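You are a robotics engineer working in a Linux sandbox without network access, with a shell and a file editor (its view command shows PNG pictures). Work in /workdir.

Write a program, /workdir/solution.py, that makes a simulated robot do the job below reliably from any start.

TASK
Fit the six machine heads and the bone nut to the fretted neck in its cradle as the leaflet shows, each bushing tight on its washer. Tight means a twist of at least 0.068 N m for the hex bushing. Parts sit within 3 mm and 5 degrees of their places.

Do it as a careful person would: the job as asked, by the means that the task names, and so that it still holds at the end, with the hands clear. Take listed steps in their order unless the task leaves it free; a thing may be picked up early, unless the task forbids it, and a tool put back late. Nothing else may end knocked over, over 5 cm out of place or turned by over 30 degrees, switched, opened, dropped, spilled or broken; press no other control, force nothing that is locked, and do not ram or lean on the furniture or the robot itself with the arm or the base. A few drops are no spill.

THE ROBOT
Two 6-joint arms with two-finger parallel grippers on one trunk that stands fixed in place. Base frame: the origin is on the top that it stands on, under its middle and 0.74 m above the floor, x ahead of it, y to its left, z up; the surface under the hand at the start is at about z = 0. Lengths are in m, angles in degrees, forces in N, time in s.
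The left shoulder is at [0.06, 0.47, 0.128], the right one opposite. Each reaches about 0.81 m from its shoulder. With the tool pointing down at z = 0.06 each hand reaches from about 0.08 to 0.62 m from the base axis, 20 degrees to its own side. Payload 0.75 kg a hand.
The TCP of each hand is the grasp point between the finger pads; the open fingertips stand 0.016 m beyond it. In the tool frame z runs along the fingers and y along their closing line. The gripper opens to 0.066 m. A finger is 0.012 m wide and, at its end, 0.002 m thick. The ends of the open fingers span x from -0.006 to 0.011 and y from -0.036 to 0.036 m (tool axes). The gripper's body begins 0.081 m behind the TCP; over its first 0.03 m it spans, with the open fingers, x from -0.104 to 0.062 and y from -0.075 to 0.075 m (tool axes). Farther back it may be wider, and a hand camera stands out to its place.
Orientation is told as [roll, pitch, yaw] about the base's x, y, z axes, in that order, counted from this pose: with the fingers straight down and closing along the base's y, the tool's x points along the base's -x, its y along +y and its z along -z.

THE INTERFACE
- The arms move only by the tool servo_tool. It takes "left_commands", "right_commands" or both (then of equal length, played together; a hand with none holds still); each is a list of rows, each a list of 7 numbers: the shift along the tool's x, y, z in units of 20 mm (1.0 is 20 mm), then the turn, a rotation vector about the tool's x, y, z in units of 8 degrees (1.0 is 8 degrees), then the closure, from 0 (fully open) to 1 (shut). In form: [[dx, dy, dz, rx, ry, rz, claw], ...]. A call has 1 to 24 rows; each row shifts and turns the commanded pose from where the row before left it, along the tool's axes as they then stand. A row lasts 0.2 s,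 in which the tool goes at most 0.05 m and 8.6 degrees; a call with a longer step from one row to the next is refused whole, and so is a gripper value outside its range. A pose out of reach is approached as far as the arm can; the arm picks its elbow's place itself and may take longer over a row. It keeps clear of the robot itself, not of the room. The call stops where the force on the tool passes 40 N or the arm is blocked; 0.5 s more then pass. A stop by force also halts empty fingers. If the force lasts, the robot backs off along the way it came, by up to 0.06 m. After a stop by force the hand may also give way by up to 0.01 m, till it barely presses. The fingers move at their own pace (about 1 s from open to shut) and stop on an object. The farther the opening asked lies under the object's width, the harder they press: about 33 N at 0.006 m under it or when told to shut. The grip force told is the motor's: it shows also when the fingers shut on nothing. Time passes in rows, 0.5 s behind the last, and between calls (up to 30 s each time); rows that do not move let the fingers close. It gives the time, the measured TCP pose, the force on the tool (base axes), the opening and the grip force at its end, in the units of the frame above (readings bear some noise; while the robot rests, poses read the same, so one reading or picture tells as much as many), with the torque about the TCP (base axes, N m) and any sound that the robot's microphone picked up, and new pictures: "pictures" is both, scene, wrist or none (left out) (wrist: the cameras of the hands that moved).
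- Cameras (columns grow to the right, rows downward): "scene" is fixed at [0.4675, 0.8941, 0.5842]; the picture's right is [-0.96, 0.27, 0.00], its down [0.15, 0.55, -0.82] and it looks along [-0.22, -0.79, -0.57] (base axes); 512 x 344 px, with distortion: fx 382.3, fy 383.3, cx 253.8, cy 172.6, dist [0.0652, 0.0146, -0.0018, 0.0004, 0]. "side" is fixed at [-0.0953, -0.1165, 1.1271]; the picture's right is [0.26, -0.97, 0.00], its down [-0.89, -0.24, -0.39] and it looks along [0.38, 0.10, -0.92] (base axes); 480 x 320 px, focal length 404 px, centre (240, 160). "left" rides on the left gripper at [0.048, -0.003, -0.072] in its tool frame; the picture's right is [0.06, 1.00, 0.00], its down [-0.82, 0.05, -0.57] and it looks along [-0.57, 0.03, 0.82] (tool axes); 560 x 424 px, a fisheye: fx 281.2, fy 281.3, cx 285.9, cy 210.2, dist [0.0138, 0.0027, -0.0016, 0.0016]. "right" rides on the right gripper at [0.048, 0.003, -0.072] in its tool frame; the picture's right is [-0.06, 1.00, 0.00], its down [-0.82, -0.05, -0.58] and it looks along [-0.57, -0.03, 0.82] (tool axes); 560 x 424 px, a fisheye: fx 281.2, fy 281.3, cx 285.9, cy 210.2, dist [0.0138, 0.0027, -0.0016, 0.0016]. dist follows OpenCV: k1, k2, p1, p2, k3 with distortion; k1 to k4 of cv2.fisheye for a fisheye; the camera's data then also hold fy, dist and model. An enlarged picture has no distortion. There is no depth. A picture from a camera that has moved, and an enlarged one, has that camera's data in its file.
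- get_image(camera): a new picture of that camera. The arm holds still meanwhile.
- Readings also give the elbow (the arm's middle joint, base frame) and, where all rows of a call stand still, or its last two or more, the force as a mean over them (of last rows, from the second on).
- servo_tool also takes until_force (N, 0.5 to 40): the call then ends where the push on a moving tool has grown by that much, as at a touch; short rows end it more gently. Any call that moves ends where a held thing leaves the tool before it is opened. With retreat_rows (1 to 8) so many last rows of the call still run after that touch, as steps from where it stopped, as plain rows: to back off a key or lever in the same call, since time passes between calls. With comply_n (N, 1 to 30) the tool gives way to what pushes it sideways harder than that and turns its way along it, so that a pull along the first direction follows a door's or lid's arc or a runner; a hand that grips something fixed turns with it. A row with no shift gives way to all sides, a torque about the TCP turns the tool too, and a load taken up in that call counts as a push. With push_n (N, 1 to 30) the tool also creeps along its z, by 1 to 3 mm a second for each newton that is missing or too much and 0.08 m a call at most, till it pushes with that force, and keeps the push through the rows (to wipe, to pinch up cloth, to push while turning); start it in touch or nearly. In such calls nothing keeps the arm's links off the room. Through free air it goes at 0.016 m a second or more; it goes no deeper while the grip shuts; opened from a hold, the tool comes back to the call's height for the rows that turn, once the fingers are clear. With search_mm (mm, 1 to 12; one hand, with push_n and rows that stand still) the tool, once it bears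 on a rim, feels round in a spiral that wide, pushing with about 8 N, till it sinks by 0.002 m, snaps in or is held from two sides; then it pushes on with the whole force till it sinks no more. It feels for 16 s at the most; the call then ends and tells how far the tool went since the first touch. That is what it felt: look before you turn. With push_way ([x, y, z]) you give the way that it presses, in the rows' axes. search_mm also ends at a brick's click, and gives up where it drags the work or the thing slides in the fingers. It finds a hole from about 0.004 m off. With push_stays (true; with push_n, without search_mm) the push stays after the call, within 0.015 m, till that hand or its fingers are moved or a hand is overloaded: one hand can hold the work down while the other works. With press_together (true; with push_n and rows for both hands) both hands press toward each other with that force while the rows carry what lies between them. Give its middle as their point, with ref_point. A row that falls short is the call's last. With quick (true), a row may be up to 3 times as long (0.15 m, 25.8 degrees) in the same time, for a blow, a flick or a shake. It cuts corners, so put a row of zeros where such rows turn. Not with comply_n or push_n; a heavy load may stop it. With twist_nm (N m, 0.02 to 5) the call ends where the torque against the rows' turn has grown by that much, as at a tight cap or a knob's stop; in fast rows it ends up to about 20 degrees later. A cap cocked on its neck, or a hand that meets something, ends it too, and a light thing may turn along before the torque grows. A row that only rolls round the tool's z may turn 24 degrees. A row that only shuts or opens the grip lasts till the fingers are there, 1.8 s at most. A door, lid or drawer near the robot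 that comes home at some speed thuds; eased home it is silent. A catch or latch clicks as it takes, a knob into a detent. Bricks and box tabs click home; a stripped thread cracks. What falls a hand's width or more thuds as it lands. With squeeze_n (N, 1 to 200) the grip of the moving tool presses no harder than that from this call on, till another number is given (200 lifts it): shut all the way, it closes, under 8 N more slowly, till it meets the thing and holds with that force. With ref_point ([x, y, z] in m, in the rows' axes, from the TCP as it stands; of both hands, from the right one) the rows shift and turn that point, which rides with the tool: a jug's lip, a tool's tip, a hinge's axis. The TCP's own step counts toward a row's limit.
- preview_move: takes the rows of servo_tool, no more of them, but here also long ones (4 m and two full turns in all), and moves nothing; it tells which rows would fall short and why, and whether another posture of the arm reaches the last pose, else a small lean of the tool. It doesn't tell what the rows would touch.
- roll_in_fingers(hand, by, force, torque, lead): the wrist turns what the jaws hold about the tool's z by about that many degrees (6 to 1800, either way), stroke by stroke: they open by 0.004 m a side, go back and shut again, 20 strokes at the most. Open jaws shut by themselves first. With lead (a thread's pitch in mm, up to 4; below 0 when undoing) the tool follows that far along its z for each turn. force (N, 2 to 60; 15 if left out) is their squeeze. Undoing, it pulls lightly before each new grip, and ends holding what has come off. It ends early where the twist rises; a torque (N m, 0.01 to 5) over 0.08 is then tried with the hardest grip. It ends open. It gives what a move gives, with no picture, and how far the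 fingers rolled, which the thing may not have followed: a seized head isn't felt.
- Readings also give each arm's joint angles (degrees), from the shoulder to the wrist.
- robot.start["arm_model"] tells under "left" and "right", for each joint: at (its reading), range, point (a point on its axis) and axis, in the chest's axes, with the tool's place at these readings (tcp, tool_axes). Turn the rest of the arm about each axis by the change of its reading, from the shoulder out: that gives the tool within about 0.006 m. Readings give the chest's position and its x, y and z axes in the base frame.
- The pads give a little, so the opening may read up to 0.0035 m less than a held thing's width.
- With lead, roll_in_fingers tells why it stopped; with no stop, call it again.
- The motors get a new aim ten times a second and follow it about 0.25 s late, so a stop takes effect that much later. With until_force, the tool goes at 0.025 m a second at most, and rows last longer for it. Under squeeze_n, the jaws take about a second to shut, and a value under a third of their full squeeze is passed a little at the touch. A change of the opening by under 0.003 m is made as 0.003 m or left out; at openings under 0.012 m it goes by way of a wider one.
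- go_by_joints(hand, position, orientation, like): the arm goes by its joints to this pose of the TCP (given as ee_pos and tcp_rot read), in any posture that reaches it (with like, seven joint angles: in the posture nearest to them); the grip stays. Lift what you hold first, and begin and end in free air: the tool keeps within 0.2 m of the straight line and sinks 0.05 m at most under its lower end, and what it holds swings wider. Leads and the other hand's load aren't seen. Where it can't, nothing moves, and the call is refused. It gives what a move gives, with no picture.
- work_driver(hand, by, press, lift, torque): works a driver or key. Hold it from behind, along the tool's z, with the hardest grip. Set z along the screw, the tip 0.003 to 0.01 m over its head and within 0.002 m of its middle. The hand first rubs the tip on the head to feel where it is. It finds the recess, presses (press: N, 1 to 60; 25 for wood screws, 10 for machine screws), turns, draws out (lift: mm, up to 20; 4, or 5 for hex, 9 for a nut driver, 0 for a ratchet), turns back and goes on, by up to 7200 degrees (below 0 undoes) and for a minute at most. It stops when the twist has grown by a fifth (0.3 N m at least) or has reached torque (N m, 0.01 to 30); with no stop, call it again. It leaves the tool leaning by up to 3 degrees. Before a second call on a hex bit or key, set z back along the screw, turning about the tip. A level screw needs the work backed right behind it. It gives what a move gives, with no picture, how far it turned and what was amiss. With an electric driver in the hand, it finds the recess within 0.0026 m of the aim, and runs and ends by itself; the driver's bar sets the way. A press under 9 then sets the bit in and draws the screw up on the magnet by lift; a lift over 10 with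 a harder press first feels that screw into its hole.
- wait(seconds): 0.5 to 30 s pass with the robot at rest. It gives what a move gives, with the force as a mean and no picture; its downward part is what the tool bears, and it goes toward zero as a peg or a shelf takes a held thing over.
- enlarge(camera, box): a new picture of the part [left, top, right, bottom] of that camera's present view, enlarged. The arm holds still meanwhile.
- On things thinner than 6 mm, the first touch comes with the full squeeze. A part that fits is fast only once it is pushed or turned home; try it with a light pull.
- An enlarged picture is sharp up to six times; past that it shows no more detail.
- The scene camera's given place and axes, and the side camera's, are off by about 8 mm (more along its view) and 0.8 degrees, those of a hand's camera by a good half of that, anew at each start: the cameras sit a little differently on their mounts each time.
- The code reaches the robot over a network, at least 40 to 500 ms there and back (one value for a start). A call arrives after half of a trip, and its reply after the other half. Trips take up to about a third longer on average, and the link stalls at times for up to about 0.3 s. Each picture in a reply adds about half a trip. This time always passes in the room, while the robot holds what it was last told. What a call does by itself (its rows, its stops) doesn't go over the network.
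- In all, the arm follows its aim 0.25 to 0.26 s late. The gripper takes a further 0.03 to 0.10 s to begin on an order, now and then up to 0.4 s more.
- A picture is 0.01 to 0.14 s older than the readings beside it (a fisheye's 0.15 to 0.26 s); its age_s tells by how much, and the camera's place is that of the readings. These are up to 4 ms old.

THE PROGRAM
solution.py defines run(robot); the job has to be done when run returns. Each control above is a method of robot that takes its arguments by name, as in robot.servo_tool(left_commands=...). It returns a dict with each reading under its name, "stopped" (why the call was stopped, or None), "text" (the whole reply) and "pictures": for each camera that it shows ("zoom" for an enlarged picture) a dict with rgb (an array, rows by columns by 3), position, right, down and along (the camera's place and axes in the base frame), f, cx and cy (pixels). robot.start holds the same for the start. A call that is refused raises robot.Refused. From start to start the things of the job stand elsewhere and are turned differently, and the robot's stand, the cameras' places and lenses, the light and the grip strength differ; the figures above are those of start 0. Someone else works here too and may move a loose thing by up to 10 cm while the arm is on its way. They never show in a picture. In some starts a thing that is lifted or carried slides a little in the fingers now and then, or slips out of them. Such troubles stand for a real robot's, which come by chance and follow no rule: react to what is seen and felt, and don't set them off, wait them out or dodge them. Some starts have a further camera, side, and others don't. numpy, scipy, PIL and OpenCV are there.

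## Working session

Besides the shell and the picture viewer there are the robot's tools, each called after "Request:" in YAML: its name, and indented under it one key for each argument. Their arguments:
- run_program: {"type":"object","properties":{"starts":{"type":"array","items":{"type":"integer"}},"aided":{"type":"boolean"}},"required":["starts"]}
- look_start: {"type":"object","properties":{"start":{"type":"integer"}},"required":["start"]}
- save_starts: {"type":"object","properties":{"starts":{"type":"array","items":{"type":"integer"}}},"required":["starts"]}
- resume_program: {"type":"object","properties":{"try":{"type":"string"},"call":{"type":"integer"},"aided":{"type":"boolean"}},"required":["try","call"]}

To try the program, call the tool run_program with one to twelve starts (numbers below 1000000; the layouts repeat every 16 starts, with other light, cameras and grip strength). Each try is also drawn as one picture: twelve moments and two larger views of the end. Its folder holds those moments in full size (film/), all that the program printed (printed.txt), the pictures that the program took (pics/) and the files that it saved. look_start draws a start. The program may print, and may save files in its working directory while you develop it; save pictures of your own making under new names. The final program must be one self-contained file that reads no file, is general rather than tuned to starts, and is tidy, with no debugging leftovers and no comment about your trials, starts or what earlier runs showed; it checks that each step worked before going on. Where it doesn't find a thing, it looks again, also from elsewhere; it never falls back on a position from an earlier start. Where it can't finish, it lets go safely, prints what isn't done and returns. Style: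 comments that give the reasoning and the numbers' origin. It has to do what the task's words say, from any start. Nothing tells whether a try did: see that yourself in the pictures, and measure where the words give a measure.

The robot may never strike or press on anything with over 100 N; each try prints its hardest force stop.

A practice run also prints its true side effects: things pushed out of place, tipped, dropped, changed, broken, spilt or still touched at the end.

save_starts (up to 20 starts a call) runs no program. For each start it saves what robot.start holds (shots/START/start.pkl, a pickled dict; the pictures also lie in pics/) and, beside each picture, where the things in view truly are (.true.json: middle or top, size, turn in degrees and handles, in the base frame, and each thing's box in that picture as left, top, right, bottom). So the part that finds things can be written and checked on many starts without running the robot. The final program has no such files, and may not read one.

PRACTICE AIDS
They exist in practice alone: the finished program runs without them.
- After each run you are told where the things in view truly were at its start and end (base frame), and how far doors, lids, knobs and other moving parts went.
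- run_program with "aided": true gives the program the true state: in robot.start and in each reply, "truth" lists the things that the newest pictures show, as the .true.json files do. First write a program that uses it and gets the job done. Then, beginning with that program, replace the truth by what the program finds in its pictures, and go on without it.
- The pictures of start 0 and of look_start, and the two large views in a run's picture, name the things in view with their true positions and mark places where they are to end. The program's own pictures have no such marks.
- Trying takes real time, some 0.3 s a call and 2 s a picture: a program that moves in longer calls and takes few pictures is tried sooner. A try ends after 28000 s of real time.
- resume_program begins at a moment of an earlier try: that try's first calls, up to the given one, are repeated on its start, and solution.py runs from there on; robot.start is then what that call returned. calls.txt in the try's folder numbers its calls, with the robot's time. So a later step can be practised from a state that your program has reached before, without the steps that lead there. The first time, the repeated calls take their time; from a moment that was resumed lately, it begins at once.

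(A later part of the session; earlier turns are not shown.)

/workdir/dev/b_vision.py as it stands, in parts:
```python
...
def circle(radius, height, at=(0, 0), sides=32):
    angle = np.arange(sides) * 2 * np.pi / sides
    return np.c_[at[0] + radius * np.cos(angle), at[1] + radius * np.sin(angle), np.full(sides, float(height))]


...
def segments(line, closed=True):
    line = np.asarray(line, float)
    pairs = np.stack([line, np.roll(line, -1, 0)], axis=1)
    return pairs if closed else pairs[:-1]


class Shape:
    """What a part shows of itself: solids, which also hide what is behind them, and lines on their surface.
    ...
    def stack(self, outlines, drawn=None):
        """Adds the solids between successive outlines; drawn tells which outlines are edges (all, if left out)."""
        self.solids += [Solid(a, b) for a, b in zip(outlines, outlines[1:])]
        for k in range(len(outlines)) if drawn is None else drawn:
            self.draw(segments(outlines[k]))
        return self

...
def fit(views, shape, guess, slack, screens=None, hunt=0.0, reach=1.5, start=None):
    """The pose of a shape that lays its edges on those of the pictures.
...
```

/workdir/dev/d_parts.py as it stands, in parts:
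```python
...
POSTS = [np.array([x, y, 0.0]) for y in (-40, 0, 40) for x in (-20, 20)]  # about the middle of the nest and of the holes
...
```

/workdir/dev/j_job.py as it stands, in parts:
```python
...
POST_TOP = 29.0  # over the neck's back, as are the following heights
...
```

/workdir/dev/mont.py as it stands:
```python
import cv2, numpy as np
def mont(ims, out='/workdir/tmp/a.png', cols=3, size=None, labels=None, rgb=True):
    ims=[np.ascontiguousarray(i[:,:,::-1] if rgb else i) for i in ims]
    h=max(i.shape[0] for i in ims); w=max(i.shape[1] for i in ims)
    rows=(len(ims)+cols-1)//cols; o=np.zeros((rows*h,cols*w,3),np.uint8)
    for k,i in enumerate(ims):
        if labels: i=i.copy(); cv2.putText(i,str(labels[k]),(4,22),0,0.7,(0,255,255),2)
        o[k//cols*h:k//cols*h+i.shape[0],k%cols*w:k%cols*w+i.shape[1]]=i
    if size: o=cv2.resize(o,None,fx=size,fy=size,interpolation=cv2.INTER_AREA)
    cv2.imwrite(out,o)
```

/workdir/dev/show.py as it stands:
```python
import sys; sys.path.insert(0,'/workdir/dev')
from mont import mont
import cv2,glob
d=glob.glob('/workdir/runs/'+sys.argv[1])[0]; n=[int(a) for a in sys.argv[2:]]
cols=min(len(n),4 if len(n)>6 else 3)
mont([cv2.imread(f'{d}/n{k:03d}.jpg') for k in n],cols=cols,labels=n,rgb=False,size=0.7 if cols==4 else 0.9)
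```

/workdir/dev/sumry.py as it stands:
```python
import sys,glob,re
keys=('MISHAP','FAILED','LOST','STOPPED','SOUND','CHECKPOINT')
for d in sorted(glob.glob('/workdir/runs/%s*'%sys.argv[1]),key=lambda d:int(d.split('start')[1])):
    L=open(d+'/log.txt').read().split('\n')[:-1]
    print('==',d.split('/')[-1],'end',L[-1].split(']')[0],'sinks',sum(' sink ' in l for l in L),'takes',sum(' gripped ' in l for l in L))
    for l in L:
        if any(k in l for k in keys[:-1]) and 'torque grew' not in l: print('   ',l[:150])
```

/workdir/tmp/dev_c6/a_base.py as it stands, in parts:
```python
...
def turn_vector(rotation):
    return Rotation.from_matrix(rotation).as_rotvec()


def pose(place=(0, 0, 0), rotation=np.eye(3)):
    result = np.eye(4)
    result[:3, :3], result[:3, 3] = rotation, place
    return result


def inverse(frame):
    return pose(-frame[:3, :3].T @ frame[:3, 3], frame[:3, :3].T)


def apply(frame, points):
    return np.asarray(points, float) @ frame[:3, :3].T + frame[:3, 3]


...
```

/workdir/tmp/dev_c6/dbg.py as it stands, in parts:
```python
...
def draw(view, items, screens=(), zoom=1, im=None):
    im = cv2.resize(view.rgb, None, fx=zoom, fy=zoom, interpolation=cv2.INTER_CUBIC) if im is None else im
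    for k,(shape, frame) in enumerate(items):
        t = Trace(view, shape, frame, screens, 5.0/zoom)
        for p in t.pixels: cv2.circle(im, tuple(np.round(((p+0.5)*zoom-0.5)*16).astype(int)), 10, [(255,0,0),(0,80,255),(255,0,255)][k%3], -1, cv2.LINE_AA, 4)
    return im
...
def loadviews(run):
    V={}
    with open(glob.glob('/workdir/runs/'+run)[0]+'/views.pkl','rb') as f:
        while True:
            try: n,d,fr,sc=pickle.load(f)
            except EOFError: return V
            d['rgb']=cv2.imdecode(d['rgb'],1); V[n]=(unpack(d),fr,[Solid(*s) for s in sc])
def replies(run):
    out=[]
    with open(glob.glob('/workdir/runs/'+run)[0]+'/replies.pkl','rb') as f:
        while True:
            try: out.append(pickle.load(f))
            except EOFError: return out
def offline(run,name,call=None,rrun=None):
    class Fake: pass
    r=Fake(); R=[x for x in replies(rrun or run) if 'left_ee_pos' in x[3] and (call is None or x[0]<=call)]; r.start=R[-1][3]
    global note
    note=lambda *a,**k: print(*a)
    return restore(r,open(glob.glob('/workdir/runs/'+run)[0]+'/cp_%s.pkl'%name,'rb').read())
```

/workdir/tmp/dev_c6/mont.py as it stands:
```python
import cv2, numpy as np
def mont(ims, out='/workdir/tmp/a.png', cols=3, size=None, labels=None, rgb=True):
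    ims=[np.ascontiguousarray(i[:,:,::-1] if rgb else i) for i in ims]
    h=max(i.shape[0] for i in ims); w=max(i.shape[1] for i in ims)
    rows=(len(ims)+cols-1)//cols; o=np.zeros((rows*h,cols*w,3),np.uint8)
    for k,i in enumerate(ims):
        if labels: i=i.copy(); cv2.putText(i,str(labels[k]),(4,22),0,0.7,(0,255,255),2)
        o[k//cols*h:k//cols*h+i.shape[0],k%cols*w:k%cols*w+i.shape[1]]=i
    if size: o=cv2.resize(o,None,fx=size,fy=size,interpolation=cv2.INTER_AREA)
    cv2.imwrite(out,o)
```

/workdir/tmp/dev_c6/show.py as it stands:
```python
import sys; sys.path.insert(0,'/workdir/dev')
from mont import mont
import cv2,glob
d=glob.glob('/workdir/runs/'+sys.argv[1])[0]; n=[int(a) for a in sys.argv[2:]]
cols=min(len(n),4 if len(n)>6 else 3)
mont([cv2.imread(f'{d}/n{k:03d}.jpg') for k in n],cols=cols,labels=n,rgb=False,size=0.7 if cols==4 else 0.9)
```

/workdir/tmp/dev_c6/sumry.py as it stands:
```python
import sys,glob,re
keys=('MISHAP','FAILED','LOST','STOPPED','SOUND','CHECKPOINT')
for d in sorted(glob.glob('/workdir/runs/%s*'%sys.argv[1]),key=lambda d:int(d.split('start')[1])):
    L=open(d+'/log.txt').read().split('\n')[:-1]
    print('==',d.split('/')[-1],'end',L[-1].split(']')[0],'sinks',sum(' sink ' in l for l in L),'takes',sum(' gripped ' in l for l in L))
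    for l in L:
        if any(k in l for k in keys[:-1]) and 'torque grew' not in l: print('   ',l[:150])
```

```bash
cd /workdir; python3 dev/sumry.py 027; grep -n -E "ON POST bushing|stroke|twists|MISHAP|CHECKPOINT 1[3-9]" runs/027_start19/log.txt | cut -c1-140 | awk '!/stroke/' | head -90
```

```text
== 027_start16 end [376 622 sinks 5 takes 6
    [167 261] MISHAP the fingers missed the machine head
    [170 264] MISHAP a machine head is no longer where it was
    [376 622] FAILED machine head 6 a machine head is not in sight
== 027_start19 end [2112 3002 sinks 33 takes 27
    [531 712] MISHAP a bushing has been moved
    [821 1165] MISHAP a bushing does not come tight
    [906 1279] MISHAP a bushing does not come tight
    [994 1391] MISHAP a bushing does not come tight
    [1082 1514] MISHAP a bushing does not come tight
    [1167 1631] MISHAP a bushing does not come tight
    [1253 1748] MISHAP a bushing does not come tight
    [1530 2184] MISHAP a bushing has shifted in the fingers
    [1799 2604] MISHAP a bushing does not come tight
    [1896 2723] MISHAP a nut has shifted in the fingers
    [1951 2803] MISHAP the nut does not sit in its slot
    [2048 2909] MISHAP a nut has shifted in the fingers
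== 027_start21 end [31 54 sinks 0 takes 0
    [31 54] FAILED finding the parts not in sight: nest
== 027_start23 end [1564 2249 sinks 23 takes 23
    [104 170] MISHAP a machine head is no longer where it was
    [1082 1554] MISHAP a bushing does not come tight
    [1171 1669] MISHAP a bushing does not come tight
    [1254 1783] MISHAP a bushing does not come tight
300:[505 669] CHECKPOINT 13
310:[531 712] MISHAP a bushing has been moved
333:[583 790] ON POST bushing 0.94 [ 0.03  0.16 22.16] [ 0.04 -0.39 46.07] #158
344:[639 892]   twists [0.13 0.11 0.12 0.15 0.15 0.14] 9.10
346:[644 896] ON POST bushing 0.93 [ 0.01 -0.13 16.05] [-0.38 -0.55 11.9 ] #160
347:[644 896] CHECKPOINT 14
363:[674 944] ON POST bushing 0.89 [ 0.04 -0.4  24.27] [ 0.71 -0.11 30.77] #167
374:[742 1064]   twists [0.06 0.13 0.08 0.12 0.14 0.1  0.13 0.12 0.2 ] 9.10
376:[747 1070] ON POST bushing 0.94 [-0.07 -0.14 17.11] [-0.25  0.11 51.03] #169
380:[762 1088]   twists [0.09 0.12 0.15 0.14 0.18] 9.10
382:[767 1095] ON POST bushing 0.95 [-0.12 -0.09 16.92] [ 0.08  0.15 35.89] #171
386:[779 1111]   twists [0.01 0.15 0.19 0.18] 9.40
388:[784 1119] ON POST bushing 0.95 [ 0.4   0.02 17.68] [-0.35  0.78 26.86] #173
392:[797 1135]   twists [0.05 0.12 0.17 0.19] 9.10
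394:[802 1143] ON POST bushing 0.94 [-0.   -0.16 17.09] [ 0.07 -0.15 16.97] #175
398:[819 1163]   twists [0.16 0.24 0.26] 9.40
399:[821 1165] MISHAP a bushing does not come tight
401:[825 1171] ON POST bushing 0.94 [-0.03  0.02 16.88] [ 0.12 -0.15 15.1 ] #177
405:[837 1187]   twists [0.13 0.1  0.15 0.21] 9.40
407:[842 1194] ON POST bushing 0.91 [-0.08 -0.25 17.3 ] [-0.98  0.86  6.03] #179
411:[853 1209]   twists [0.1  0.2  0.19] 9.40
413:[858 1216] ON POST bushing 0.93 [-0.02 -0.39 19.1 ] [-0.24  0.09  0.89] #181
417:[869 1232]   twists [0.17 0.14 0.25] 9.40
419:[874 1239] ON POST bushing 0.94 [-0.09 -0.19 17.19] [-0.38  0.12 -4.7 ] #183
423:[886 1254]   twists [0.25 0.25 0.24] 9.60
425:[891 1261] ON POST bushing 0.91 [ 0.12  0.74 19.27] [ 0.09  0.97 54.08] #185
429:[904 1276]   twists [0.17 0.15 0.12] 10.10
430:[906 1279] MISHAP a bushing does not come tight
432:[910 1284] ON POST bushing 0.96 [-0.15 -0.1  16.52] [-0.16  0.19 -6.61] #187
436:[926 1302]   twists [0.19 0.24 0.14] 9.60
438:[931 1309] ON POST bushing 0.96 [ 0.07  0.62 17.  ] [-0.35  0.29 -8.95] #189
442:[943 1324]   twists [0.15 0.24 0.19] 9.40
444:[948 1330] ON POST bushing 0.92 [-0.01  0.45 16.94] [ 0.08  0.11 46.77] #191
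448:[960 1346]   twists [0.18 0.14 0.12] 13.30
450:[965 1352] ON POST bushing 0.93 [-0.03 -0.1  17.48] [-0.01 -0.34 47.47] #193
454:[975 1367]   twists [0.13 0.21 0.16] 9.40
456:[980 1373] ON POST bushing 0.96 [-0.09 -0.08 16.88] [ 0.2   0.15 43.41] #195
460:[992 1388]   twists [0.18 0.2  0.23] 9.40
461:[994 1391] MISHAP a bushing does not come tight
463:[998 1398] ON POST bushing 0.97 [-0.14  0.02 17.  ] [ 0.16  0.16 37.85] #197
467:[1009 1413]   twists [0.19 0.19 0.28] 9.40
469:[1014 1421] ON POST bushing 0.97 [-0.12  0.02 17.32] [  0.1    0.08 -25.37] #199
473:[1028 1439]   twists [0.18 0.2  0.18] 9.60
475:[1033 1446] ON POST bushing 0.96 [-0.09 -0.03 16.93] [ 0.28  0.18 33.16] #201
479:[1046 1464]   twists [0.1  0.16 0.27] 9.60
481:[1051 1472] ON POST bushing 0.97 [-0.17  0.17 17.11] [ 0.1   0.19 31.65] #203
485:[1063 1488]   twists [0.15 0.16 0.14] 13.30
487:[1068 1496] ON POST bushing 0.97 [ 0.03 -0.23 17.72] [ 0.22  0.19 32.04] #205
491:[1080 1512]   twists [0.11 0.17 0.18] 9.60
492:[1082 1514] MISHAP a bushing does not come tight
494:[1086 1520] ON POST bushing 0.96 [-0.12  0.06 16.64] [-0.01  0.2  29.77] #207
498:[1098 1535]   twists [0.15 0.14 0.21] 9.60
500:[1103 1543] ON POST bushing 0.97 [-0.13 -0.   16.97] [ 0.01  0.2  28.73] #209
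504:[1116 1560]   twists [0.21 0.25 0.26] 9.60
506:[1121 1568] ON POST bushing 0.96 [ 0.02  0.36 17.07] [ 0.14  0.29 27.75] #211
510:[1132 1582]   twists [0.18 0.2  0.27] 9.40
512:[1137 1590] ON POST bushing 0.96 [-0.13  0.05 17.13] [-0.05 -0.01 24.25] #213
516:[1147 1604]   twists [0.22 0.26 0.26] 9.60
518:[1152 1612] ON POST bushing 0.95 [-0.08  0.09 17.11] [ 0.19  0.13 23.34] #215
522:[1165 1628]   twists [0.21 0.31 0.24] 9.60
523:[1167 1631] MISHAP a bushing does not come tight
525:[1171 1636] ON POST bushing 0.95 [-0.12  0.19 16.75] [ 0.04  0.   22.76] #217
529:[1182 1653]   twists [0.2  0.2  0.22] 9.60
531:[1187 1659] ON POST bushing 0.96 [-0.13  0.05 17.51] [ 0.02  0.01 21.03] #219
535:[1198 1674]   twists [0.19 0.21 0.27] 9.60
537:[1203 1681] ON POST bushing 0.92 [-0.15  0.22 17.21] [ 0.04  0.06 20.38] #221
541:[1214 1697]   twists [0.18 0.22 0.26] 9.40
543:[1219 1704] ON POST bushing 0.93 [-0.08  0.05 16.91] [ 0.09  0.12 16.83] #223
547:[1236 1724]   twists [0.17 0.21 0.21] 9.40
549:[1241 1732] ON POST bushing 0.90 [ 0.1  -0.43 17.67] [ 0.01  0.01 13.14] #225
553:[1251 1745]   twists [0.18 0.2  0.15] 9.40
554:[1253 1748] MISHAP a bushing does not come tight
556:[1257 1753] ON POST bushing 0.89 [-0.2   0.18 16.92] [ 0.19  0.07 71.73] #227
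560:[1270 1769]   twists [0.2  0.17 0.19] 9.60
562:[1275 1776] ON POST bushing 0.94 [-0.16 -0.05 16.65] [-0.78  0.99  8.67] #229
563:[1275 1776] CHECKPOINT 15
586:[1324 1851] ON POST bushing 0.91 [ 0.38  1.17 24.78] [ 1.36  1.68 44.24] #238
598:[1395 1974]   twists [0.08 0.1  0.11 0.11 0.15 0.15 0.15] 9.10
600:[1400 1979] ON POST bushing 0.91 [ 0.15  0.48 16.22] [-0.45 -0.15 34.01] #240
601:[1400 1979] CHECKPOINT 16
617:[1429 2020] ON POST bushing 0.96 [ 0.12  0.31 22.91] [ 0.44  0.09 27.2 ] #247
628:[1486 2127]   twists [0.08 0.07 0.11 0.1  0.13 0.11 0.14 0.14 0.13 0.15] 9.10
630:[1491 2135] ON POST bushing 0.96 [-0.04  0.99 15.44] [-0.07  0.49 32.93] #249
631:[1491 2135] CHECKPOINT 17
651:[1530 2184] MISHAP a bushing has shifted in the fingers
668:[1572 2242] ON POST bushing 0.94 [ 0.41  0.34 21.28] [  0.47   0.24 -28.09] #264
679:[1629 2351]   twists [0.08 0.1  0.17 0.1  0.12 0.18 0.17] 9.10
681:[1634 2356] ON POST bushing 0.92 [ 0.24  0.16 16.01] [-0.69 -0.71 60.72] #266
682:[1634 2356] CHECKPOINT 18
703:[1672 2406] ON POST bushing 0.97 [ 0.42  0.34 21.87] [ 0.3   1.06 32.16] #275
```

```bash
cd /workdir; awk '/CHECKPOINT 19/{f=1} f' runs/027_start19/log.txt | cut -c1-260 | head -90
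```

```text
[1824 2637] CHECKPOINT 19
[1824 2637] plan nut [449.54 129.55   0.4 ] cost 0.03 direct left grip 3
[1826 2642] see 0.89 295 moved [-1.1   1.24  0.93] [-0.46  0.47  0.06] #288
[1836 2655] descend [ 0.3 -3.1 10. ] [-2.1  0.4  3.4] [-0.3 -0.8  4. ] -> [ 0.1   0.43 -0.91] 0.49
[1837 2656] gripped 3.90 32.90
[1839 2657] see 0.93 223 moved [1.07 0.22 1.34] [ 0.04 -1.02  0.69] #289
[1839 2657] in hand True [ 1.14  0.21 -2.24] [-0.05  1.37  0.36]
[1842 2664] see 0.93 202 moved [-1.74  1.03 -0.1 ] [ 0.48 -1.    0.01] #290
[1843 2664] see 0.91 234 moved [0.86 0.03 1.45] [-0.2  -1.96 -0.43] #291
[1843 2664] in hand True [-0.05  0.23 -3.67] [ 0.15 -0.58 -0.1 ]
[1846 2670] descend [ 0.6 -1.  14. ] [-0.1  0.9  2.6] -> [ 0.12 -0.14  1.9 ] 0.32
[1849 2672] sink 4.05 [ 0.2 -0.2  5.2  2.2] [0.1 0.1 4.2 4.2] [0.1 0.  4.2 7.2]
[1852 2675] see 0.92 210 moved [-1.91  0.84 -0.28] [ 0.41 -0.82 -0.05] #292
[1853 2675] see 0.93 228 moved [0.06 0.02 0.08] [ 0.03 -0.09 -0.09] #293
[1853 2675] in hand True [-0.13  0.21 -3.75] [ 0.13 -0.66 -0.19]
[1863 2689] descend [0.  0.7 7.2] [ 0.5 -0.8  6.3] -> [-1.02 -0.25  1.09] 0.40
[1866 2692] sink 4.05 [-1.   0.3  4.2  2.1] [-1.   0.3  4.2  5.1] [-1.   0.3  4.2  8.1]
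[1869 2694] see 0.93 212 moved [-1.71  0.94  0.02] [ 0.39 -0.88 -0.05] #294
[1870 2694] see 0.93 231 moved [ 0.09 -0.03  0.16] [ 0.01 -0.21  0.05] #295
[1870 2694] in hand True [-0.26  0.24 -3.91] [ 0.12 -0.87 -0.14]
[1880 2708] descend [-0.8 -0.6  6.6] [-0.2 -0.8  6.7] -> [-0.26  0.33 -0.07] 0.11
[1882 2710] sink 4.05 [-0.2  0.1  4.   3. ] [-0.1 -0.1  4.   6. ]
[1885 2712] see 0.82 218 moved [-0.24  1.13  0.8 ] [ 0.13  1.27 -0.3 ] #296
[1886 2712] see 0.94 225 moved [-0.05  0.01 -0.09] [ 0.04  0.11 -0.01] #297
[1886 2712] in hand True [-0.18  0.22 -3.82] [ 0.07 -0.76 -0.15]
[1889 2718] descend [-1.4 -0.5  7.1] [ 0.7 -0.1  4.4] -> [-0.24 -0.15  2.06] 0.45
[1892 2720] sink 4.05 [-0.3  0.3  4.2  1.1] [-0.3  0.3  4.   3.9] [-0.8 -0.   3.6  6.5]
[1895 2723] see 0.94 225 moved [-1.91  0.99 -0.25] [ 0.44 -1.05  0.01] #298
[1896 2723] see 0.93 224 moved [ 0.   -0.02  0.  ] [-0.13  0.01  0.02] #299
[1896 2723] in hand True [-0.18  0.26 -3.82] [ 0.2  -0.75 -0.14]
[1896 2723] MISHAP a nut has shifted in the fingers
[1907 2739] descend [ 0.4 -4.8  7.7] [-0.  -3.2  4.5] [-0.  -0.3  2.4] -> [ 0.45 -0.7   1.09] 2.23
[1909 2743] plan nut [330.65 328.94  -0.3 ] cost 0.00 direct left grip 10
[1911 2748] see 0.94 279 moved [-1.01 -0.36  1.03] [ 0.13 -0.17  1.61] #300
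[1916 2754] descend [-0.7  0.5  5.9] [ 0.5 -0.8  4.5] [ 0.4 -0.7  2.4] -> [-0.54 -0.23  0.21] 0.63
[1917 2755] gripped 3.90 33.00
[1919 2757] see 0.95 214 moved [0.24 0.35 0.16] [ 0.41 -0.58  0.85] #301
[1919 2757] in hand True [-1.05 -0.17  0.06] [0.02 0.8  0.23]
[1922 2765] see 0.92 171 moved [-1.77  0.8  -0.09] [ 0.47 -1.29 -0.09] #302
[1923 2765] see 0.92 226 moved [ 0.86 -0.01  1.52] [-0.12 -1.89 -0.35] #303
[1923 2765] in hand True [ 0.06 -0.22 -1.44] [ 0.16 -1.09 -0.14]
[1932 2777] descend [ 2.4  2.  10.2] -> [-0.21  0.05  1.16] 0.65
[1936 2781] sink 4.05 [-0.8  0.3  1.8  0. ] [-1.   0.3  1.8  2.3] [-1.2  0.1  1.8  4.6] [-1.1 -0.   1.8  7. ]
[1937 2781] see 0.90 199 moved [0.79 0.1  1.33] [ 2.56 -1.4   0.08] #304
[1937 2781] in hand True [ 1.08  0.25 -2.72] [-2.4 -2.5 -0.1]
[1937 2781] sunk 2.23 [ 0.08 -0.34  3.16] 3.38
[1941 2790] see 0.91 259 moved [-1.86  1.2  -0.22] [ 0.43 -1.47  0.46] #305
[1946 2796] descend [-0.6 -0.4 10.7] [-0.5 -0.3  6.9] [-0.5 -0.1  2.6] -> [-0.66  0.08 -0.98] 0.48
[1947 2797] pressed [ 0.08 -2.17  1.57] [ 0.7 -4.3 15.1]
[1950 2803] see 0.93 786 moved [-1.58  1.73  0.68] [ 0.16 -1.52  0.35] #306
[1951 2803] see 0.93 261 moved [-2.66 -0.06 -0.78] [-2.7  -0.08  0.19] #307
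[1951 2803] SEATED nut [ 2.68  0.27 -0.7 ] [2.69 0.04 0.26]
[1951 2803] MISHAP the nut does not sit in its slot
[1951 2803] plan nut [294.96 -49.41  56.76] cost 0.18 direct left grip 3
[1953 2807] see 0.74 243 moved [-0.65  0.08  0.67] [ 0.93  0.77 -0.12] #308
[1958 2814] descend [-2.7 -0.7  7.6] [1.2 0.4 2.6] [0.6 0.3 2.3] -> [-0.28 -0.78 -0.09] 0.25
[1959 2815] gripped 3.90 32.70
[1961 2816] see 0.91 209 moved [ 0.58  0.23 -0.89] [ 2.54 -0.88  0.46] #309
[1961 2816] in hand True [0.96 0.42 0.82] [2.51 1.12 0.23]
[1963 2818] see 0.94 232 moved [-1.91  1.32  0.44] [ 0.34 -1.43  0.4 ] #310
[1964 2818] see 0.87 214 moved [-0.55  0.13  0.92] [-0.71  1.06 -0.09] #311
[1964 2818] in hand True [ 0.32  0.48 -0.12] [1.81 0.05 0.18]
[1974 2831] descend [-0.3  0.2  4.9] [ 0.1 -0.6  5.7] -> [-0.15 -0.92  1.96] 0.32
[1977 2834] sink 4.05 [ 0.1 -0.9  4.5  1.5] [ 0.1 -0.8  4.6  4.6] [ 0.1 -0.8  4.5  7.5]
[1980 2836] see 0.94 243 moved [-1.69  1.24  0.16] [ 0.35 -1.55  0.34] #312
[1981 2836] see 0.92 216 moved [-0.69 -0.01  1.01] [-1.68  2.09 -0.35] #313
[1981 2836] in hand True [-0.57  0.28 -1.14] [ 0.15 -2.07 -0.04]
[1991 2851] descend [-3.2  0.3 -2.1] [3.4 1.3 2.1] -> [ 0.17 -0.75  2.57] 0.75
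[2003 2862] sink 4.05 [ 0.1 -0.8  6.6  0. ] [ 0.2 -0.9  6.5  0. ] [ 0.6 -1.3  5.7  0. ] [ 0.7 -1.4  5.6  0. ] [ 0.8 -1.5  5.6  0. ] [ 1.  -1.7  5.6  0. ] [ 1.4 -2.1  5.6  0. ] [ 1.6 -2.4  5.6  0. ] [ 1.6 -2.5  5.6  0. ] [ 1.5 -2.5  5.   2.4] [ 1.6 -2.8  4.3  4
[2006 2865] see 0.93 229 moved [-1.61  1.21 -0.05] [ 0.17 -1.47  0.39] #314
[2007 2865] see 0.93 225 moved [-0.11  0.01  1.93] [-0.07  1.85  0.1 ] #315
[2007 2865] in hand True [-0.88  0.28 -3.05] [ 0.11 -3.92  0.07]
[2013 2873] descend [1.  0.  8.2] -> [-0.16 -0.06  1.04] 0.22
[2016 2876] sink 4.05 [-0.3  0.7  4.3  2.2] [0.1 0.4 3.8 4.7] [-0.1  0.3  3.7  7.6]
[2019 2879] see 0.93 253 moved [-1.76  1.24 -0.12] [ 0.21 -1.75  0.35] #316
[2020 2879] see 0.92 218 moved [-0.03  0.02  0.03] [ 0.07  0.16 -0.04] #317
[2020 2879] in hand True [-0.93  0.3  -3.08] [ 0.18 -4.08  0.02]
[2030 2893] descend [1.  0.3 8.4] [-0.7 -0.4  6.6] -> [0.51 0.01 3.27] 0.37
[2044 2906] sink 4.05 [ 0.3 -0.6  7.4  0. ] [ 0.3 -1.   6.3  0. ] [ 0.4 -1.2  5.4  0. ] [ 0.5 -1.3  5.4  0. ] [ 0.5 -1.3  5.4  0. ] [ 0.6 -1.4  5.4  0. ] [ 0.7 -1.6  5.3  0. ] [ 1.  -2.   5.6  0. ] [ 1.1 -2.1  5.6  0. ] [ 1.2 -2.3  5.5  0. ] [ 1.3 -2.5  5.5  0
[2047 2909] see 0.91 262 moved [-1.54  1.11  0.19] [ 0.26 -1.7   0.35] #318
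[2048 2909] see 0.92 227 moved [-0.37  0.01  0.64] [-0.03  2.67 -0.15] #319
[2048 2909] in hand True [-1.68  0.3  -3.67] [ 0.19 -6.75 -0.03]
[2048 2909] MISHAP a nut has shifted in the fingers
[2056 2922] descend [3.1 0.3 7.2] [2.9 0.5 3.9] [2.7 0.6 3.3] -> [2.17 0.95 0.3 ] 0.36
[2058 2926] plan nut [333.44 331.33  -0.3 ] cost 0.00 direct left grip 10
[2060 2932] see 0.96 298 moved [-1.66 -0.82  1.1 ] [ 0.04 -0.23 -0.07] #320
[2064 2937] descend [0.3 1.6 6.7] [ 0.4 -0.8  5.1] [-0.7 -0.6  3.4] -> [0.18 0.01 0.44] 0.25
[2065 2938] gripped 3.90 33.00
[2067 2940] see 0.93 215 moved [-0.97 -0.34  0.77] [-0.33  0.21  0.22] #321
[2067 2940] in hand True [ 1.19 -0.2  -0.33] [-0.04 -0.27  0.02]
```

```bash
cd /workdir; grep -E "stroke|ON POST bushing|twists" runs/027_start19/log.txt | sed -n 1,30p | cut -c1-170; python3 dev/show.py 027_start19 158 160 167 169 181 185
```

```text
[583 790] ON POST bushing 0.94 [ 0.03  0.16 22.16] [ 0.04 -0.39 46.07] #158
[591 804] stroke 280.28 9.10 0.02 [ 2.1 -6.   9.1] [-0.33  0.39 -0.29] [-0.27 -0.3  -1.29]
[600 819] stroke 299.52 9.10 0.06 [-1.6  4.6 -0.6] [-0.12  0.22 -0.43] [-0.18 -0.65 -0.7 ]
[606 832] stroke 299.95 9.10 0.03 [-2.9  3.7 -0.3] [0.21 0.6  0.22] [ 0.2  -0.12  0.33]
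[612 843] stroke 299.55 9.10 -0.01 [ 1.5 -2.8  4. ] [-0.05 -0.3   0.45] [ 0.64 -0.93  0.16]
[616 854] stroke 299.86 9.10 0.04 [-0.4 -1.5  2.1] [-0.4 -0.1  0.6] [ 0.35 -0.84 -0.2 ]
[620 864] stroke 299.46 9.10 0.06 [-3.5  5.4 -0.3] [-0.71  0.16  0.29] [ 0.43 -0.62 -0.21]
[624 873] stroke 299.81 9.10 0.02 [ 0.2 -3.5  0.9] [ 0.05 -0.18 -0.62] [ 0.26 -0.07 -0.8 ]
[633 886] stroke 98.26 9.10 -0.07 [ 1.6 -3.2  1.3] [0.01 0.23 0.58] [-0.59  0.1   0.18]
[639 892]   twists [0.13 0.11 0.12 0.15 0.15 0.14] 9.10
[644 896] ON POST bushing 0.93 [ 0.01 -0.13 16.05] [-0.38 -0.55 11.9 ] #160
[674 944] ON POST bushing 0.89 [ 0.04 -0.4  24.27] [ 0.71 -0.11 30.77] #167
[685 964] stroke 320.64 9.10 0.02 [-1.8  2.9  0.6] [ 0.1   0.46 -0.46] [-0.4  -0.04 -1.05]
[691 977] stroke 299.52 9.10 -0.03 [0.3 0.6 2. ] [-0.25  0.52 -0.05] [ 0.88 -0.69 -0.66]
[695 988] stroke 300.07 9.10 0.00 [-2.4  4.2  0.6] [-0.63  0.01 -0.52] [ 0.23 -0.27 -1.03]
[705 1005] stroke 299.55 9.10 0.02 [-0.8  0.3  6.4] [-0.02 -0.32  0.11] [ 0.18 -0.41 -0.68]
[714 1021] stroke 300.03 9.10 0.02 [-2.9  5.2 -0.2] [-0.34 -0.82  0.07] [ 0.95 -1.06 -0.25]
[723 1036] stroke 300.05 9.10 -0.03 [ 3.7 -7.2  9.5] [-0.37 -1.08  1.21] [ 0.83 -1.15  0.49]
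[729 1049] stroke 299.23 9.10 0.03 [ 0.2 -1.4  2.8] [ 0.2  -0.05  0.34] [ 0.07 -0.16 -0.28]
[733 1056] stroke 54.34 9.10 -0.08 [ 0.2 -1.1  1. ] [ 0.03 -0.2   0.26] [-0.11 -0.27  0.38]
[742 1064]   twists [0.06 0.13 0.08 0.12 0.14 0.1  0.13 0.12 0.2 ] 9.10
[747 1070] ON POST bushing 0.94 [-0.07 -0.14 17.11] [-0.25  0.11 51.03] #169
[757 1084] stroke 4.45 9.10 -0.10 [-0.3  2.5 -0.4] [ 0.11 -0.65  0.35] [ 0.19 -0.57  0.35]
[762 1088]   twists [0.09 0.12 0.15 0.14 0.18] 9.10
[767 1095] ON POST bushing 0.95 [-0.12 -0.09 16.92] [ 0.08  0.15 35.89] #171
[775 1107] stroke 3.82 9.10 -0.16 [ 2.7 -4.2  2.8] [ 0.19 -0.51  0.05] [ 0.14 -0.71  0.05]
[779 1111]   twists [0.01 0.15 0.19 0.18] 9.40
[784 1119] ON POST bushing 0.95 [ 0.4   0.02 17.68] [-0.35  0.78 26.86] #173
[793 1132] stroke 4.29 9.10 -0.14 [ 0.9 -2.1 -0.1] [-0.19 -0.47  0.15] [-0.37 -0.8   0.17]
[797 1135]   twists [0.05 0.12 0.17 0.19] 9.10
```

View /workdir/tmp/a.png

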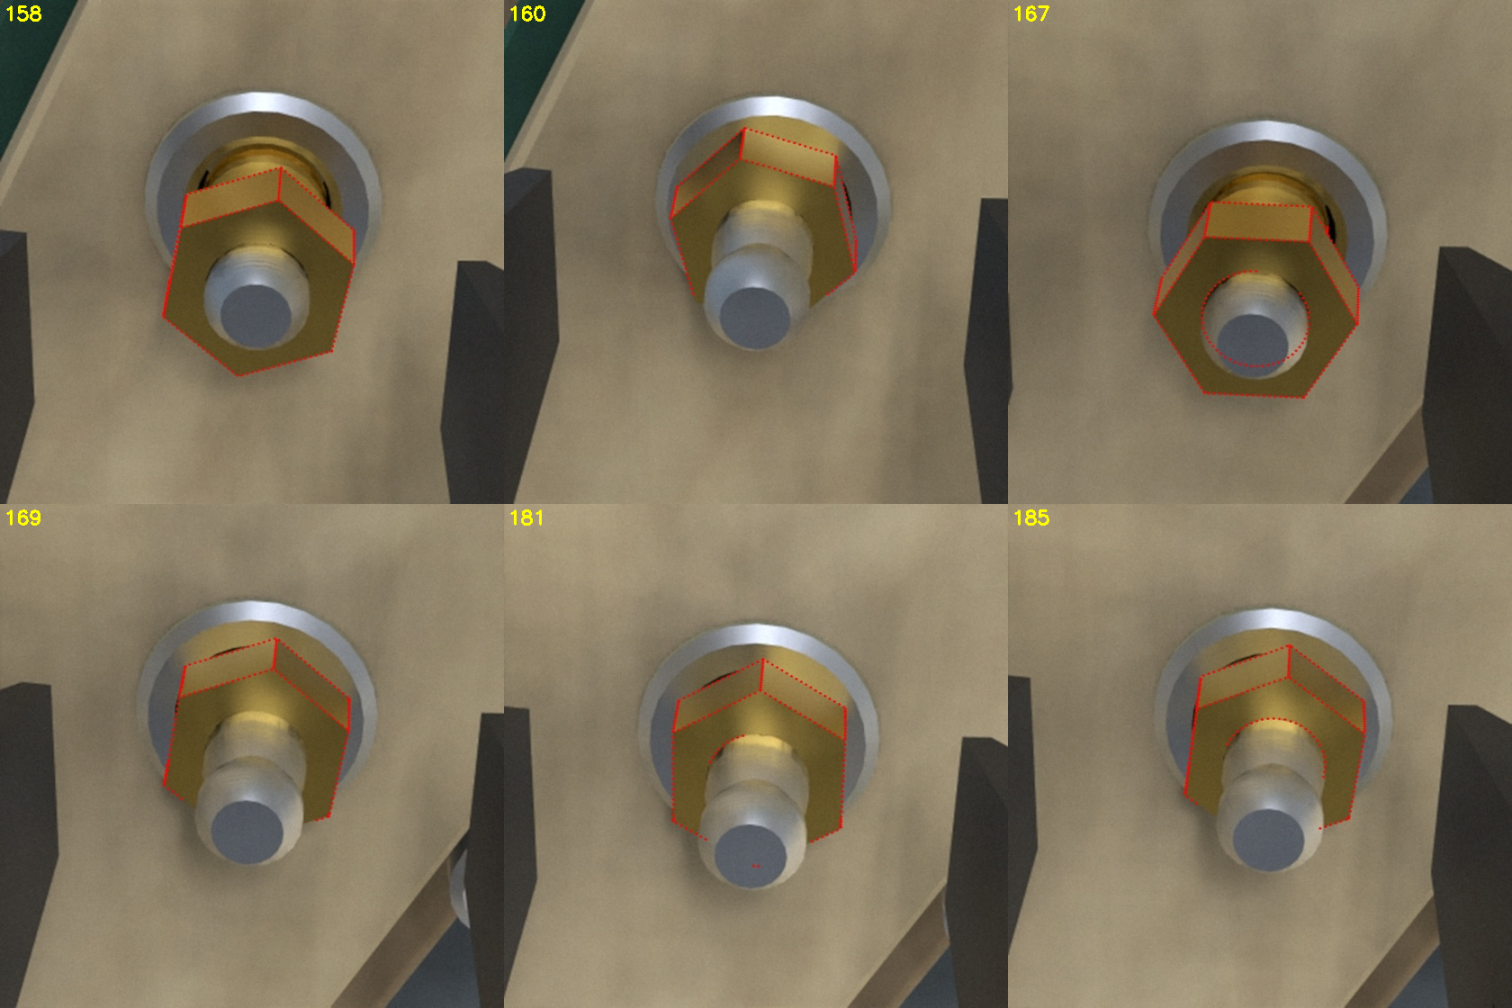

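```bash
cd /workdir; cat > tmp/t12.py <<'EOF'
exec(open('/workdir/dev/dbg.py').read())
import re
KNOB = Shape().stack([circle(r,h) for r,h in ((2.25,24),(3,26),(3,27.6),(2,POST_TOP))],drawn=[3]).draw(segments(circle(3,27.6)))
for run in ('027_start19','027_start23'):
    V=loadviews(run); job=offline(run,'7'); neck=job.bench.frames['neck']
    out=[]
    for l in open('/workdir/runs/'+run+'/log.txt'):
        if 'ON POST bushing' in l:
            n=int(l.split('#')[1]); v,fr,sc=V[n]; b=fr[0]
            old=float(re.findall(r'\[([^\]]*)\]',l)[1].split()[2])
            neck=V[n-1][1][0]
            post=min(POSTS,key=lambda p:np.linalg.norm((apply(neck,p)-b[:3,3])[:2]))
            k=fit([v],KNOB,neck@pose(post),(2,2,0.3,0.3,0.3,0.3),[[]],hunt=2,reach=1)
            eye=apply(inverse(k.frame),v.frame[:3,3]); top=apply(inverse(k.frame)@b,[0,0,4.5])
            ray=top-eye; t=-(eye[:2]@ray[:2])/(ray[:2]@ray[:2]); p=eye+t*ray
            print(run,n,'old %.1f new %.2f'%(old,p[2]-4.5),'side %.2f'%np.linalg.norm(p[:2]),'knob %.2f'%k.share,(inverse(neck)@k.frame)[:3,3]-post, 'angle %.0f'%np.degrees(np.arctan2(np.hypot(*ray[:2]),-ray[2])))
EOF
python3 tmp/t12.py
```

```text
027_start19 158 old 22.2 new 21.36 side 0.01 knob 0.82 [ 0.15 -0.21  0.02] angle 27
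027_start19 160 old 16.1 new 15.57 side 0.06 knob 0.75 [ 0.01 -0.3   0.03] angle 27
027_start19 167 old 24.3 new 21.31 side 0.01 knob 0.77 [ 0.59 -1.59  0.58] angle 28
027_start19 169 old 17.1 new 15.35 side 0.02 knob 0.78 [ 0.22 -0.68  0.38] angle 27
027_start19 171 old 16.9 new 15.32 side 0.00 knob 0.81 [ 0.18 -0.61  0.36] angle 27
027_start19 173 old 17.7 new 15.24 side 0.11 knob 0.79 [ 0.9  -0.72  0.55] angle 26
027_start19 175 old 17.1 new 15.28 side 0.01 knob 0.79 [ 0.3  -0.73  0.46] angle 27
027_start19 177 old 16.9 new 15.31 side 0.01 knob 0.82 [ 0.23 -0.45  0.34] angle 26
027_start19 179 old 17.3 new 15.27 side 0.02 knob 0.78 [ 0.33 -0.81  0.49] angle 27
027_start19 181 old 19.1 new 15.00 side 0.03 knob 0.72 [ 0.81 -2.05  0.57] angle 27
027_start19 183 old 17.2 new 15.31 side 0.01 knob 0.80 [ 0.24 -0.7   0.47] angle 26
027_start19 185 old 19.3 new 14.90 side 0.06 knob 0.66 [ 1.15 -0.97  0.61] angle 27
027_start19 187 old 16.5 new 15.34 side 0.00 knob 0.80 [ 0.05 -0.39  0.29] angle 26
027_start19 189 old 17.0 new 15.35 side 0.07 knob 0.81 [0.38 0.2  0.45] angle 26
027_start19 191 old 16.9 new 15.26 side 0.00 knob 0.80 [0.26 0.   0.48] angle 26
027_start19 193 old 17.5 new 15.27 side 0.01 knob 0.78 [ 0.27 -0.77  0.67] angle 28
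027_start19 195 old 16.9 new 15.28 side 0.02 knob 0.79 [ 0.15 -0.48  0.51] angle 26
027_start19 197 old 17.0 new 15.32 side 0.00 knob 0.81 [ 0.13 -0.48  0.38] angle 25
027_start19 199 old 17.3 new 15.27 side 0.02 knob 0.80 [ 0.2  -0.6   0.55] angle 26
027_start19 201 old 16.9 new 15.27 side 0.01 knob 0.80 [ 0.2  -0.54  0.41] angle 27
027_start19 203 old 17.1 new 15.30 side 0.01 knob 0.81 [ 0.14 -0.35  0.41] angle 26
027_start19 205 old 17.7 new 15.27 side 0.01 knob 0.81 [ 0.46 -1.02  0.59] angle 26
027_start19 207 old 16.6 new 15.32 side 0.00 knob 0.79 [ 0.09 -0.33  0.29] angle 27
027_start19 209 old 17.0 new 15.28 side 0.01 knob 0.77 [ 0.14 -0.55  0.35] angle 27
027_start19 211 old 17.1 new 15.28 side 0.00 knob 0.78 [ 0.34 -0.19  0.34] angle 26
027_start19 213 old 17.1 new 15.28 side 0.01 knob 0.80 [ 0.18 -0.5   0.38] angle 25
027_start19 215 old 17.1 new 15.29 side 0.02 knob 0.81 [ 0.22 -0.44  0.42] angle 25
027_start19 217 old 16.8 new 15.32 side 0.01 knob 0.80 [ 0.13 -0.26  0.22] angle 26
027_start19 219 old 17.5 new 15.29 side 0.01 knob 0.78 [ 0.22 -0.65  0.52] angle 26
027_start19 221 old 17.2 new 15.29 side 0.01 knob 0.75 [ 0.19 -0.41  0.37] angle 27
027_start19 223 old 16.9 new 15.26 side 0.02 knob 0.80 [ 0.2  -0.4   0.42] angle 26
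027_start19 225 old 17.7 new 15.22 side 0.01 knob 0.76 [ 0.51 -1.17  0.73] angle 27
027_start19 227 old 16.9 new 15.28 side 0.00 knob 0.80 [ 0.08 -0.33  0.21] angle 24
027_start19 229 old 16.6 new 15.31 side 0.01 knob 0.81 [ 0.11 -0.3   0.36] angle 25
027_start19 238 old 24.8 new 23.05 side 0.01 knob 0.67 [0.8  0.39 0.34] angle 27
027_start19 240 old 16.2 new 15.52 side 0.01 knob 0.78 [0.24 0.31 0.2 ] angle 26
027_start19 247 old 22.9 new 21.34 side 0.01 knob 0.81 [ 0.5  -0.29  0.22] angle 27
027_start19 249 old 15.4 new 15.15 side 0.41 knob 0.78 [0.28 1.11 0.12] angle 25
027_start19 264 old 21.3 new 21.40 side 0.01 knob 0.76 [ 0.42  0.33 -0.29] angle 27
027_start19 266 old 16.0 new 15.61 side 0.15 knob 0.78 [ 0.16  0.   -0.03] angle 25
027_start19 275 old 21.9 new 21.37 side 0.03 knob 0.83 [ 0.58  0.12 -0.12] angle 26
027_start19 277 old 17.4 new 15.50 side 0.01 knob 0.79 [ 0.29 -0.32  0.72] angle 26
027_start19 279 old 17.5 new 15.41 side 0.01 knob 0.74 [ 0.34 -0.47  0.62] angle 24
027_start19 281 old 17.2 new 15.47 side 0.00 knob 0.79 [ 0.18 -0.27  0.63] angle 25
027_start19 283 old 16.7 new 15.52 side 0.01 knob 0.80 [ 0.16 -0.19  0.45] angle 26
027_start19 285 old 16.5 new 15.55 side 0.02 knob 0.80 [0.09 0.03 0.44] angle 25
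027_start19 287 old 16.7 new 15.55 side 0.02 knob 0.81 [ 0.1  -0.15  0.41] angle 26
027_start23 161 old 22.2 new 21.42 side 0.02 knob 0.81 [ 0.38 -0.5   0.06] angle 26
027_start23 163 old 16.5 new 15.45 side 0.07 knob 0.77 [-0.29 -0.56  0.28] angle 26
027_start23 174 old 22.8 new 21.32 side 0.00 knob 0.85 [ 0.29 -0.03  0.25] angle 25
027_start23 176 old 16.9 new 15.28 side 0.01 knob 0.75 [-0.05 -0.44  0.44] angle 25
027_start23 178 old 17.1 new 15.27 side 0.01 knob 0.73 [ 0.03 -0.59  0.55] angle 25
027_start23 180 old 16.7 new 15.29 side 0.00 knob 0.74 [-0.09 -0.45  0.49] angle 26
027_start23 191 old 22.0 new 21.41 side 0.01 knob 0.84 [0.06 0.93 0.06] angle 28
027_start23 193 old 16.2 new 15.52 side 0.04 knob 0.76 [-0.19  0.23  0.22] angle 26
027_start23 202 old 25.0 new 23.12 side 0.00 knob 0.65 [-0.02 -0.53  0.64] angle 27
027_start23 204 old 18.0 new 15.32 side 0.03 knob 0.71 [-0.1  -0.7   0.76] angle 25
027_start23 206 old 16.8 new 15.36 side 0.01 knob 0.76 [-0.22 -0.49  0.43] angle 25
027_start23 208 old 17.0 new 15.34 side 0.01 knob 0.73 [-0.16 -0.41  0.46] angle 25
027_start23 210 old 18.1 new 15.17 side 0.01 knob 0.68 [ 0.3  -1.02  0.65] angle 25
027_start23 212 old 16.9 new 15.32 side 0.02 knob 0.75 [-0.16 -0.47  0.47] angle 25
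027_start23 214 old 17.0 new 15.29 side 0.00 knob 0.73 [-0.08 -0.46  0.41] angle 25
027_start23 216 old 17.1 new 15.34 side 0.01 knob 0.74 [-0.1  -0.34  0.4 ] angle 25
027_start23 218 old 17.1 new 15.34 side 0.00 knob 0.72 [-0.15 -0.44  0.49] angle 25
027_start23 220 old 16.8 new 15.32 side 0.01 knob 0.74 [-0.17 -0.38  0.37] angle 25
027_start23 222 old 17.0 new 15.27 side 0.03 knob 0.72 [-0.05 -0.34  0.47] angle 25
027_start23 224 old 16.7 new 15.32 side 0.01 knob 0.75 [-0.15 -0.27  0.41] angle 25
027_start23 226 old 16.7 new 15.33 side 0.02 knob 0.77 [-0.11 -0.17  0.31] angle 25
027_start23 228 old 17.1 new 15.30 side 0.04 knob 0.73 [-0.02 -0.24  0.4 ] angle 26
027_start23 230 old 16.7 new 15.32 side 0.02 knob 0.72 [ 0.07 -0.29  0.48] angle 26
027_start23 232 old 16.7 new 15.29 side 0.02 knob 0.73 [-0.05 -0.15  0.41] angle 25
027_start23 234 old 17.2 new 15.27 side 0.02 knob 0.72 [ 0.34 -0.8   0.51] angle 26
027_start23 236 old 15.7 new 15.20 side 0.06 knob 0.73 [-0.31  0.12 -0.01] angle 25
027_start23 243 old 22.0 new 21.38 side 0.01 knob 0.81 [0.44 0.22 0.04] angle 27
027_start23 245 old 16.2 new 15.49 side 0.03 knob 0.76 [-0.15  0.1   0.21] angle 25
027_start23 252 old 22.0 new 21.34 side 0.03 knob 0.83 [-0.    0.42 -0.04] angle 26
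027_start23 254 old 16.5 new 15.41 side 0.08 knob 0.75 [-0.09  0.16  0.31] angle 25
```

```bash
cd /workdir; cat > tmp/t13.py <<'EOF'
exec(open('/workdir/dev/dbg.py').read())
run='027_start19'
V=loadviews(run)
for n in (158,167,173,181,185,205,225,238,249):
    a,b=V[n-1][0],V[n][0]
    print(n,'told',(b.told-a.told)[:3,3],'frame',(b.frame-a.frame)[:3,3], 'neck', V[n-1][1][0][:3,3], np.degrees(turn_vector(V[n-1][1][0][:3,:3])))
job=offline(run,'7'); print(job.bench.frames['neck'][:3,3], np.degrees(turn_vector(job.bench.frames['neck'][:3,:3])))
R=replies(run)
for r in R:
    if 852<=r[0]<=858: print(r[0],r[1],r[3].get('t'),r[3].get('left_ee_pos'), list(r[3].keys())[:8])
EOF
python3 tmp/t13.py; python3 dev/show.py 027_start19 166 180 184 168; grep -B1 -E "#(167|181|185)$" runs/027_start19/log.txt; awk '/#238/{f=1} /#240/{f=0} f' runs/027_start19/log.txt | cut -c1-120
```

```text
158 told [ 0.   0.  -0.1] frame [0. 0. 0.] neck [298.97  48.53  33.49] [ 0.1  -0.11  0.49]
167 told [ 0.1  0.  -0.1] frame [0. 0. 0.] neck [299.04  48.95  32.11] [-0.2  -0.44  0.54]
173 told [-0.1  0.  -0.1] frame [0. 0. 0.] neck [298.74  48.76  32.28] [ 0.08 -1.05  0.62]
181 told [ 0.   0.  -0.1] frame [0. 0. 0.] neck [298.87  49.14  31.69] [-0.27 -0.24  0.42]
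185 told [ 0.2  0.2 -2.2] frame [0. 0. 0.] neck [298.77  48.14  32.19] [-0.01 -0.79  0.45]
205 told [ 0.   0.  -0.2] frame [0. 0. 0.] neck [299.02  49.04  32.37] [-0.33 -0.36  0.38]
225 told [-0.1  0.  -0.2] frame [0. 0. 0.] neck [298.72  49.11  31.9 ] [-0.34 -0.27  0.3 ]
238 told [ 0.   0.  -0.1] frame [0. 0. 0.] neck [298.35  48.98  33.35] [ 0.23 -0.29  0.71]
249 told [ 0.   0.  -0.1] frame [0. 0. 0.] neck [297.82  49.31  33.66] [-0.08 -0.85  0.58]
[298.59  48.06  32.73] [-0.02 -0.11  0.38]
852 servo_tool 1207.8 [0.3182, 0.0061, 0.0621] ['stopped', 't', 'left_ee_pos', 'left_tcp_rot', 'left_ft_force', 'left_ft_torque', 'left_grip_width', 'left_gripper_force']
853 servo_tool 1208.9 [0.3183, 0.0061, 0.0621] ['stopped', 't', 'left_ee_pos', 'left_tcp_rot', 'left_ft_force', 'left_ft_torque', 'left_grip_width', 'left_gripper_force']
854 servo_tool 1210.0 [0.3186, 0.0058, 0.062] ['stopped', 't', 'left_ee_pos', 'left_tcp_rot', 'left_ft_force', 'left_mean force', 'left_ft_torque', 'left_grip_width']
855 servo_tool 1211.5 [0.3177, 0.0068, 0.0718] ['stopped', 't', 'left_ee_pos', 'left_tcp_rot', 'left_ft_force', 'left_ft_torque', 'left_grip_width', 'left_gripper_force']
856 servo_tool 1216.0 [0.3166, 0.0049, 0.0802] ['stopped', 't', 'left_ee_pos', 'left_tcp_rot', 'left_ft_force', 'left_ft_torque', 'left_grip_width', 'left_gripper_force']
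857 enlarge None None ['stopped', '1.53 times; it has an f, cx and cy of its own']
858 enlarge None None ['stopped', '7.43 times; it has an f, cx and cy of its own']
[673 944] see 0.84 225 moved [ 0.48  0.99 -0.38] [-0.18 -0.33  0.16] #166
[674 944] ON POST bushing 0.89 [ 0.04 -0.4  24.27] [ 0.71 -0.11 30.77] #167
--
[857 1216] see 0.82 231 moved [ 0.27  1.16 -0.82] [-0.26 -0.13  0.05] #180
[858 1216] ON POST bushing 0.93 [-0.02 -0.39 19.1 ] [-0.24  0.09  0.89] #181
--
[890 1261] see 0.83 233 moved [ 0.06  0.1  -0.3 ] [ 0.01 -0.68  0.07] #184
[891 1261] ON POST bushing 0.91 [ 0.12  0.74 19.27] [ 0.09  0.97 54.08] #185
[1324 1851] ON POST bushing 0.91 [ 0.38  1.17 24.78] [ 1.36  1.68 44.24] #238
[1333 1863] descend [-2.7 -0.9  5.1] [1.  1.3 4.2] [ 1.2 -0.8  3.2] -> [ 0.27  1.02 -0.5 ] 0.13
[1336 1869] stroke 276.88 9.10 0.02 [-4.   5.   1.2] [ 0.42  0.86 -0.01] [-0.12 -0.64  0.22]
[1345 1885] stroke 299.20 9.10 0.01 [-2.2  2.2  4.6] [ 0.6   2.14 -2.71] [-1.25  0.11 -2.59]
[1354 1899] stroke 299.93 9.10 0.00 [ 0.7 -1.6  6. ] [-0.03  0.02  0.42] [-0.59 -0.88 -0.17]
[1362 1914] stroke 299.96 9.10 0.00 [-1.9  1.9  2.5] [-0.68  0.55  0.37] [-0.52 -0.47  0.17]
[1366 1924] stroke 299.72 9.10 0.02 [-0.7 -0.5  0.4] [-0.37  0.28  0.1 ] [ 0.01 -0.69 -0.1 ]
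[1370 1934] stroke 299.51 9.10 -0.02 [-2.   1.7  0.7] [0.04 0.31 0.53] [-0.4  -0.67  0.24]
[1374 1945] stroke 299.18 9.10 -0.01 [-3.3  3.1 -0.4] [-0.22  0.81  0.88] [-0.3  -0.42  0.86]
[1382 1958] stroke 299.84 9.10 -0.01 [-1.   2.6  3.4] [-0.56  0.11  0.6 ] [-0.88 -0.16 -0.09]
[1388 1967] STOPPED servo_tool stopped in row 4 (left hand): the torque grew by the amount asked; the commanded pose is 
[1388 1967] stroke 75.38 9.10 -0.08 [ 2.5 -4.7  3.5] [-0.48  0.57  0.72] [ 0.36 -0.55  0.65]
[1395 1974]   twists [0.08 0.1  0.11 0.11 0.15 0.15 0.15] 9.10
[1399 1979] see 0.86 192 moved [-1.33  1.32  0.37] [0.21 0.01 0.35] #239
```

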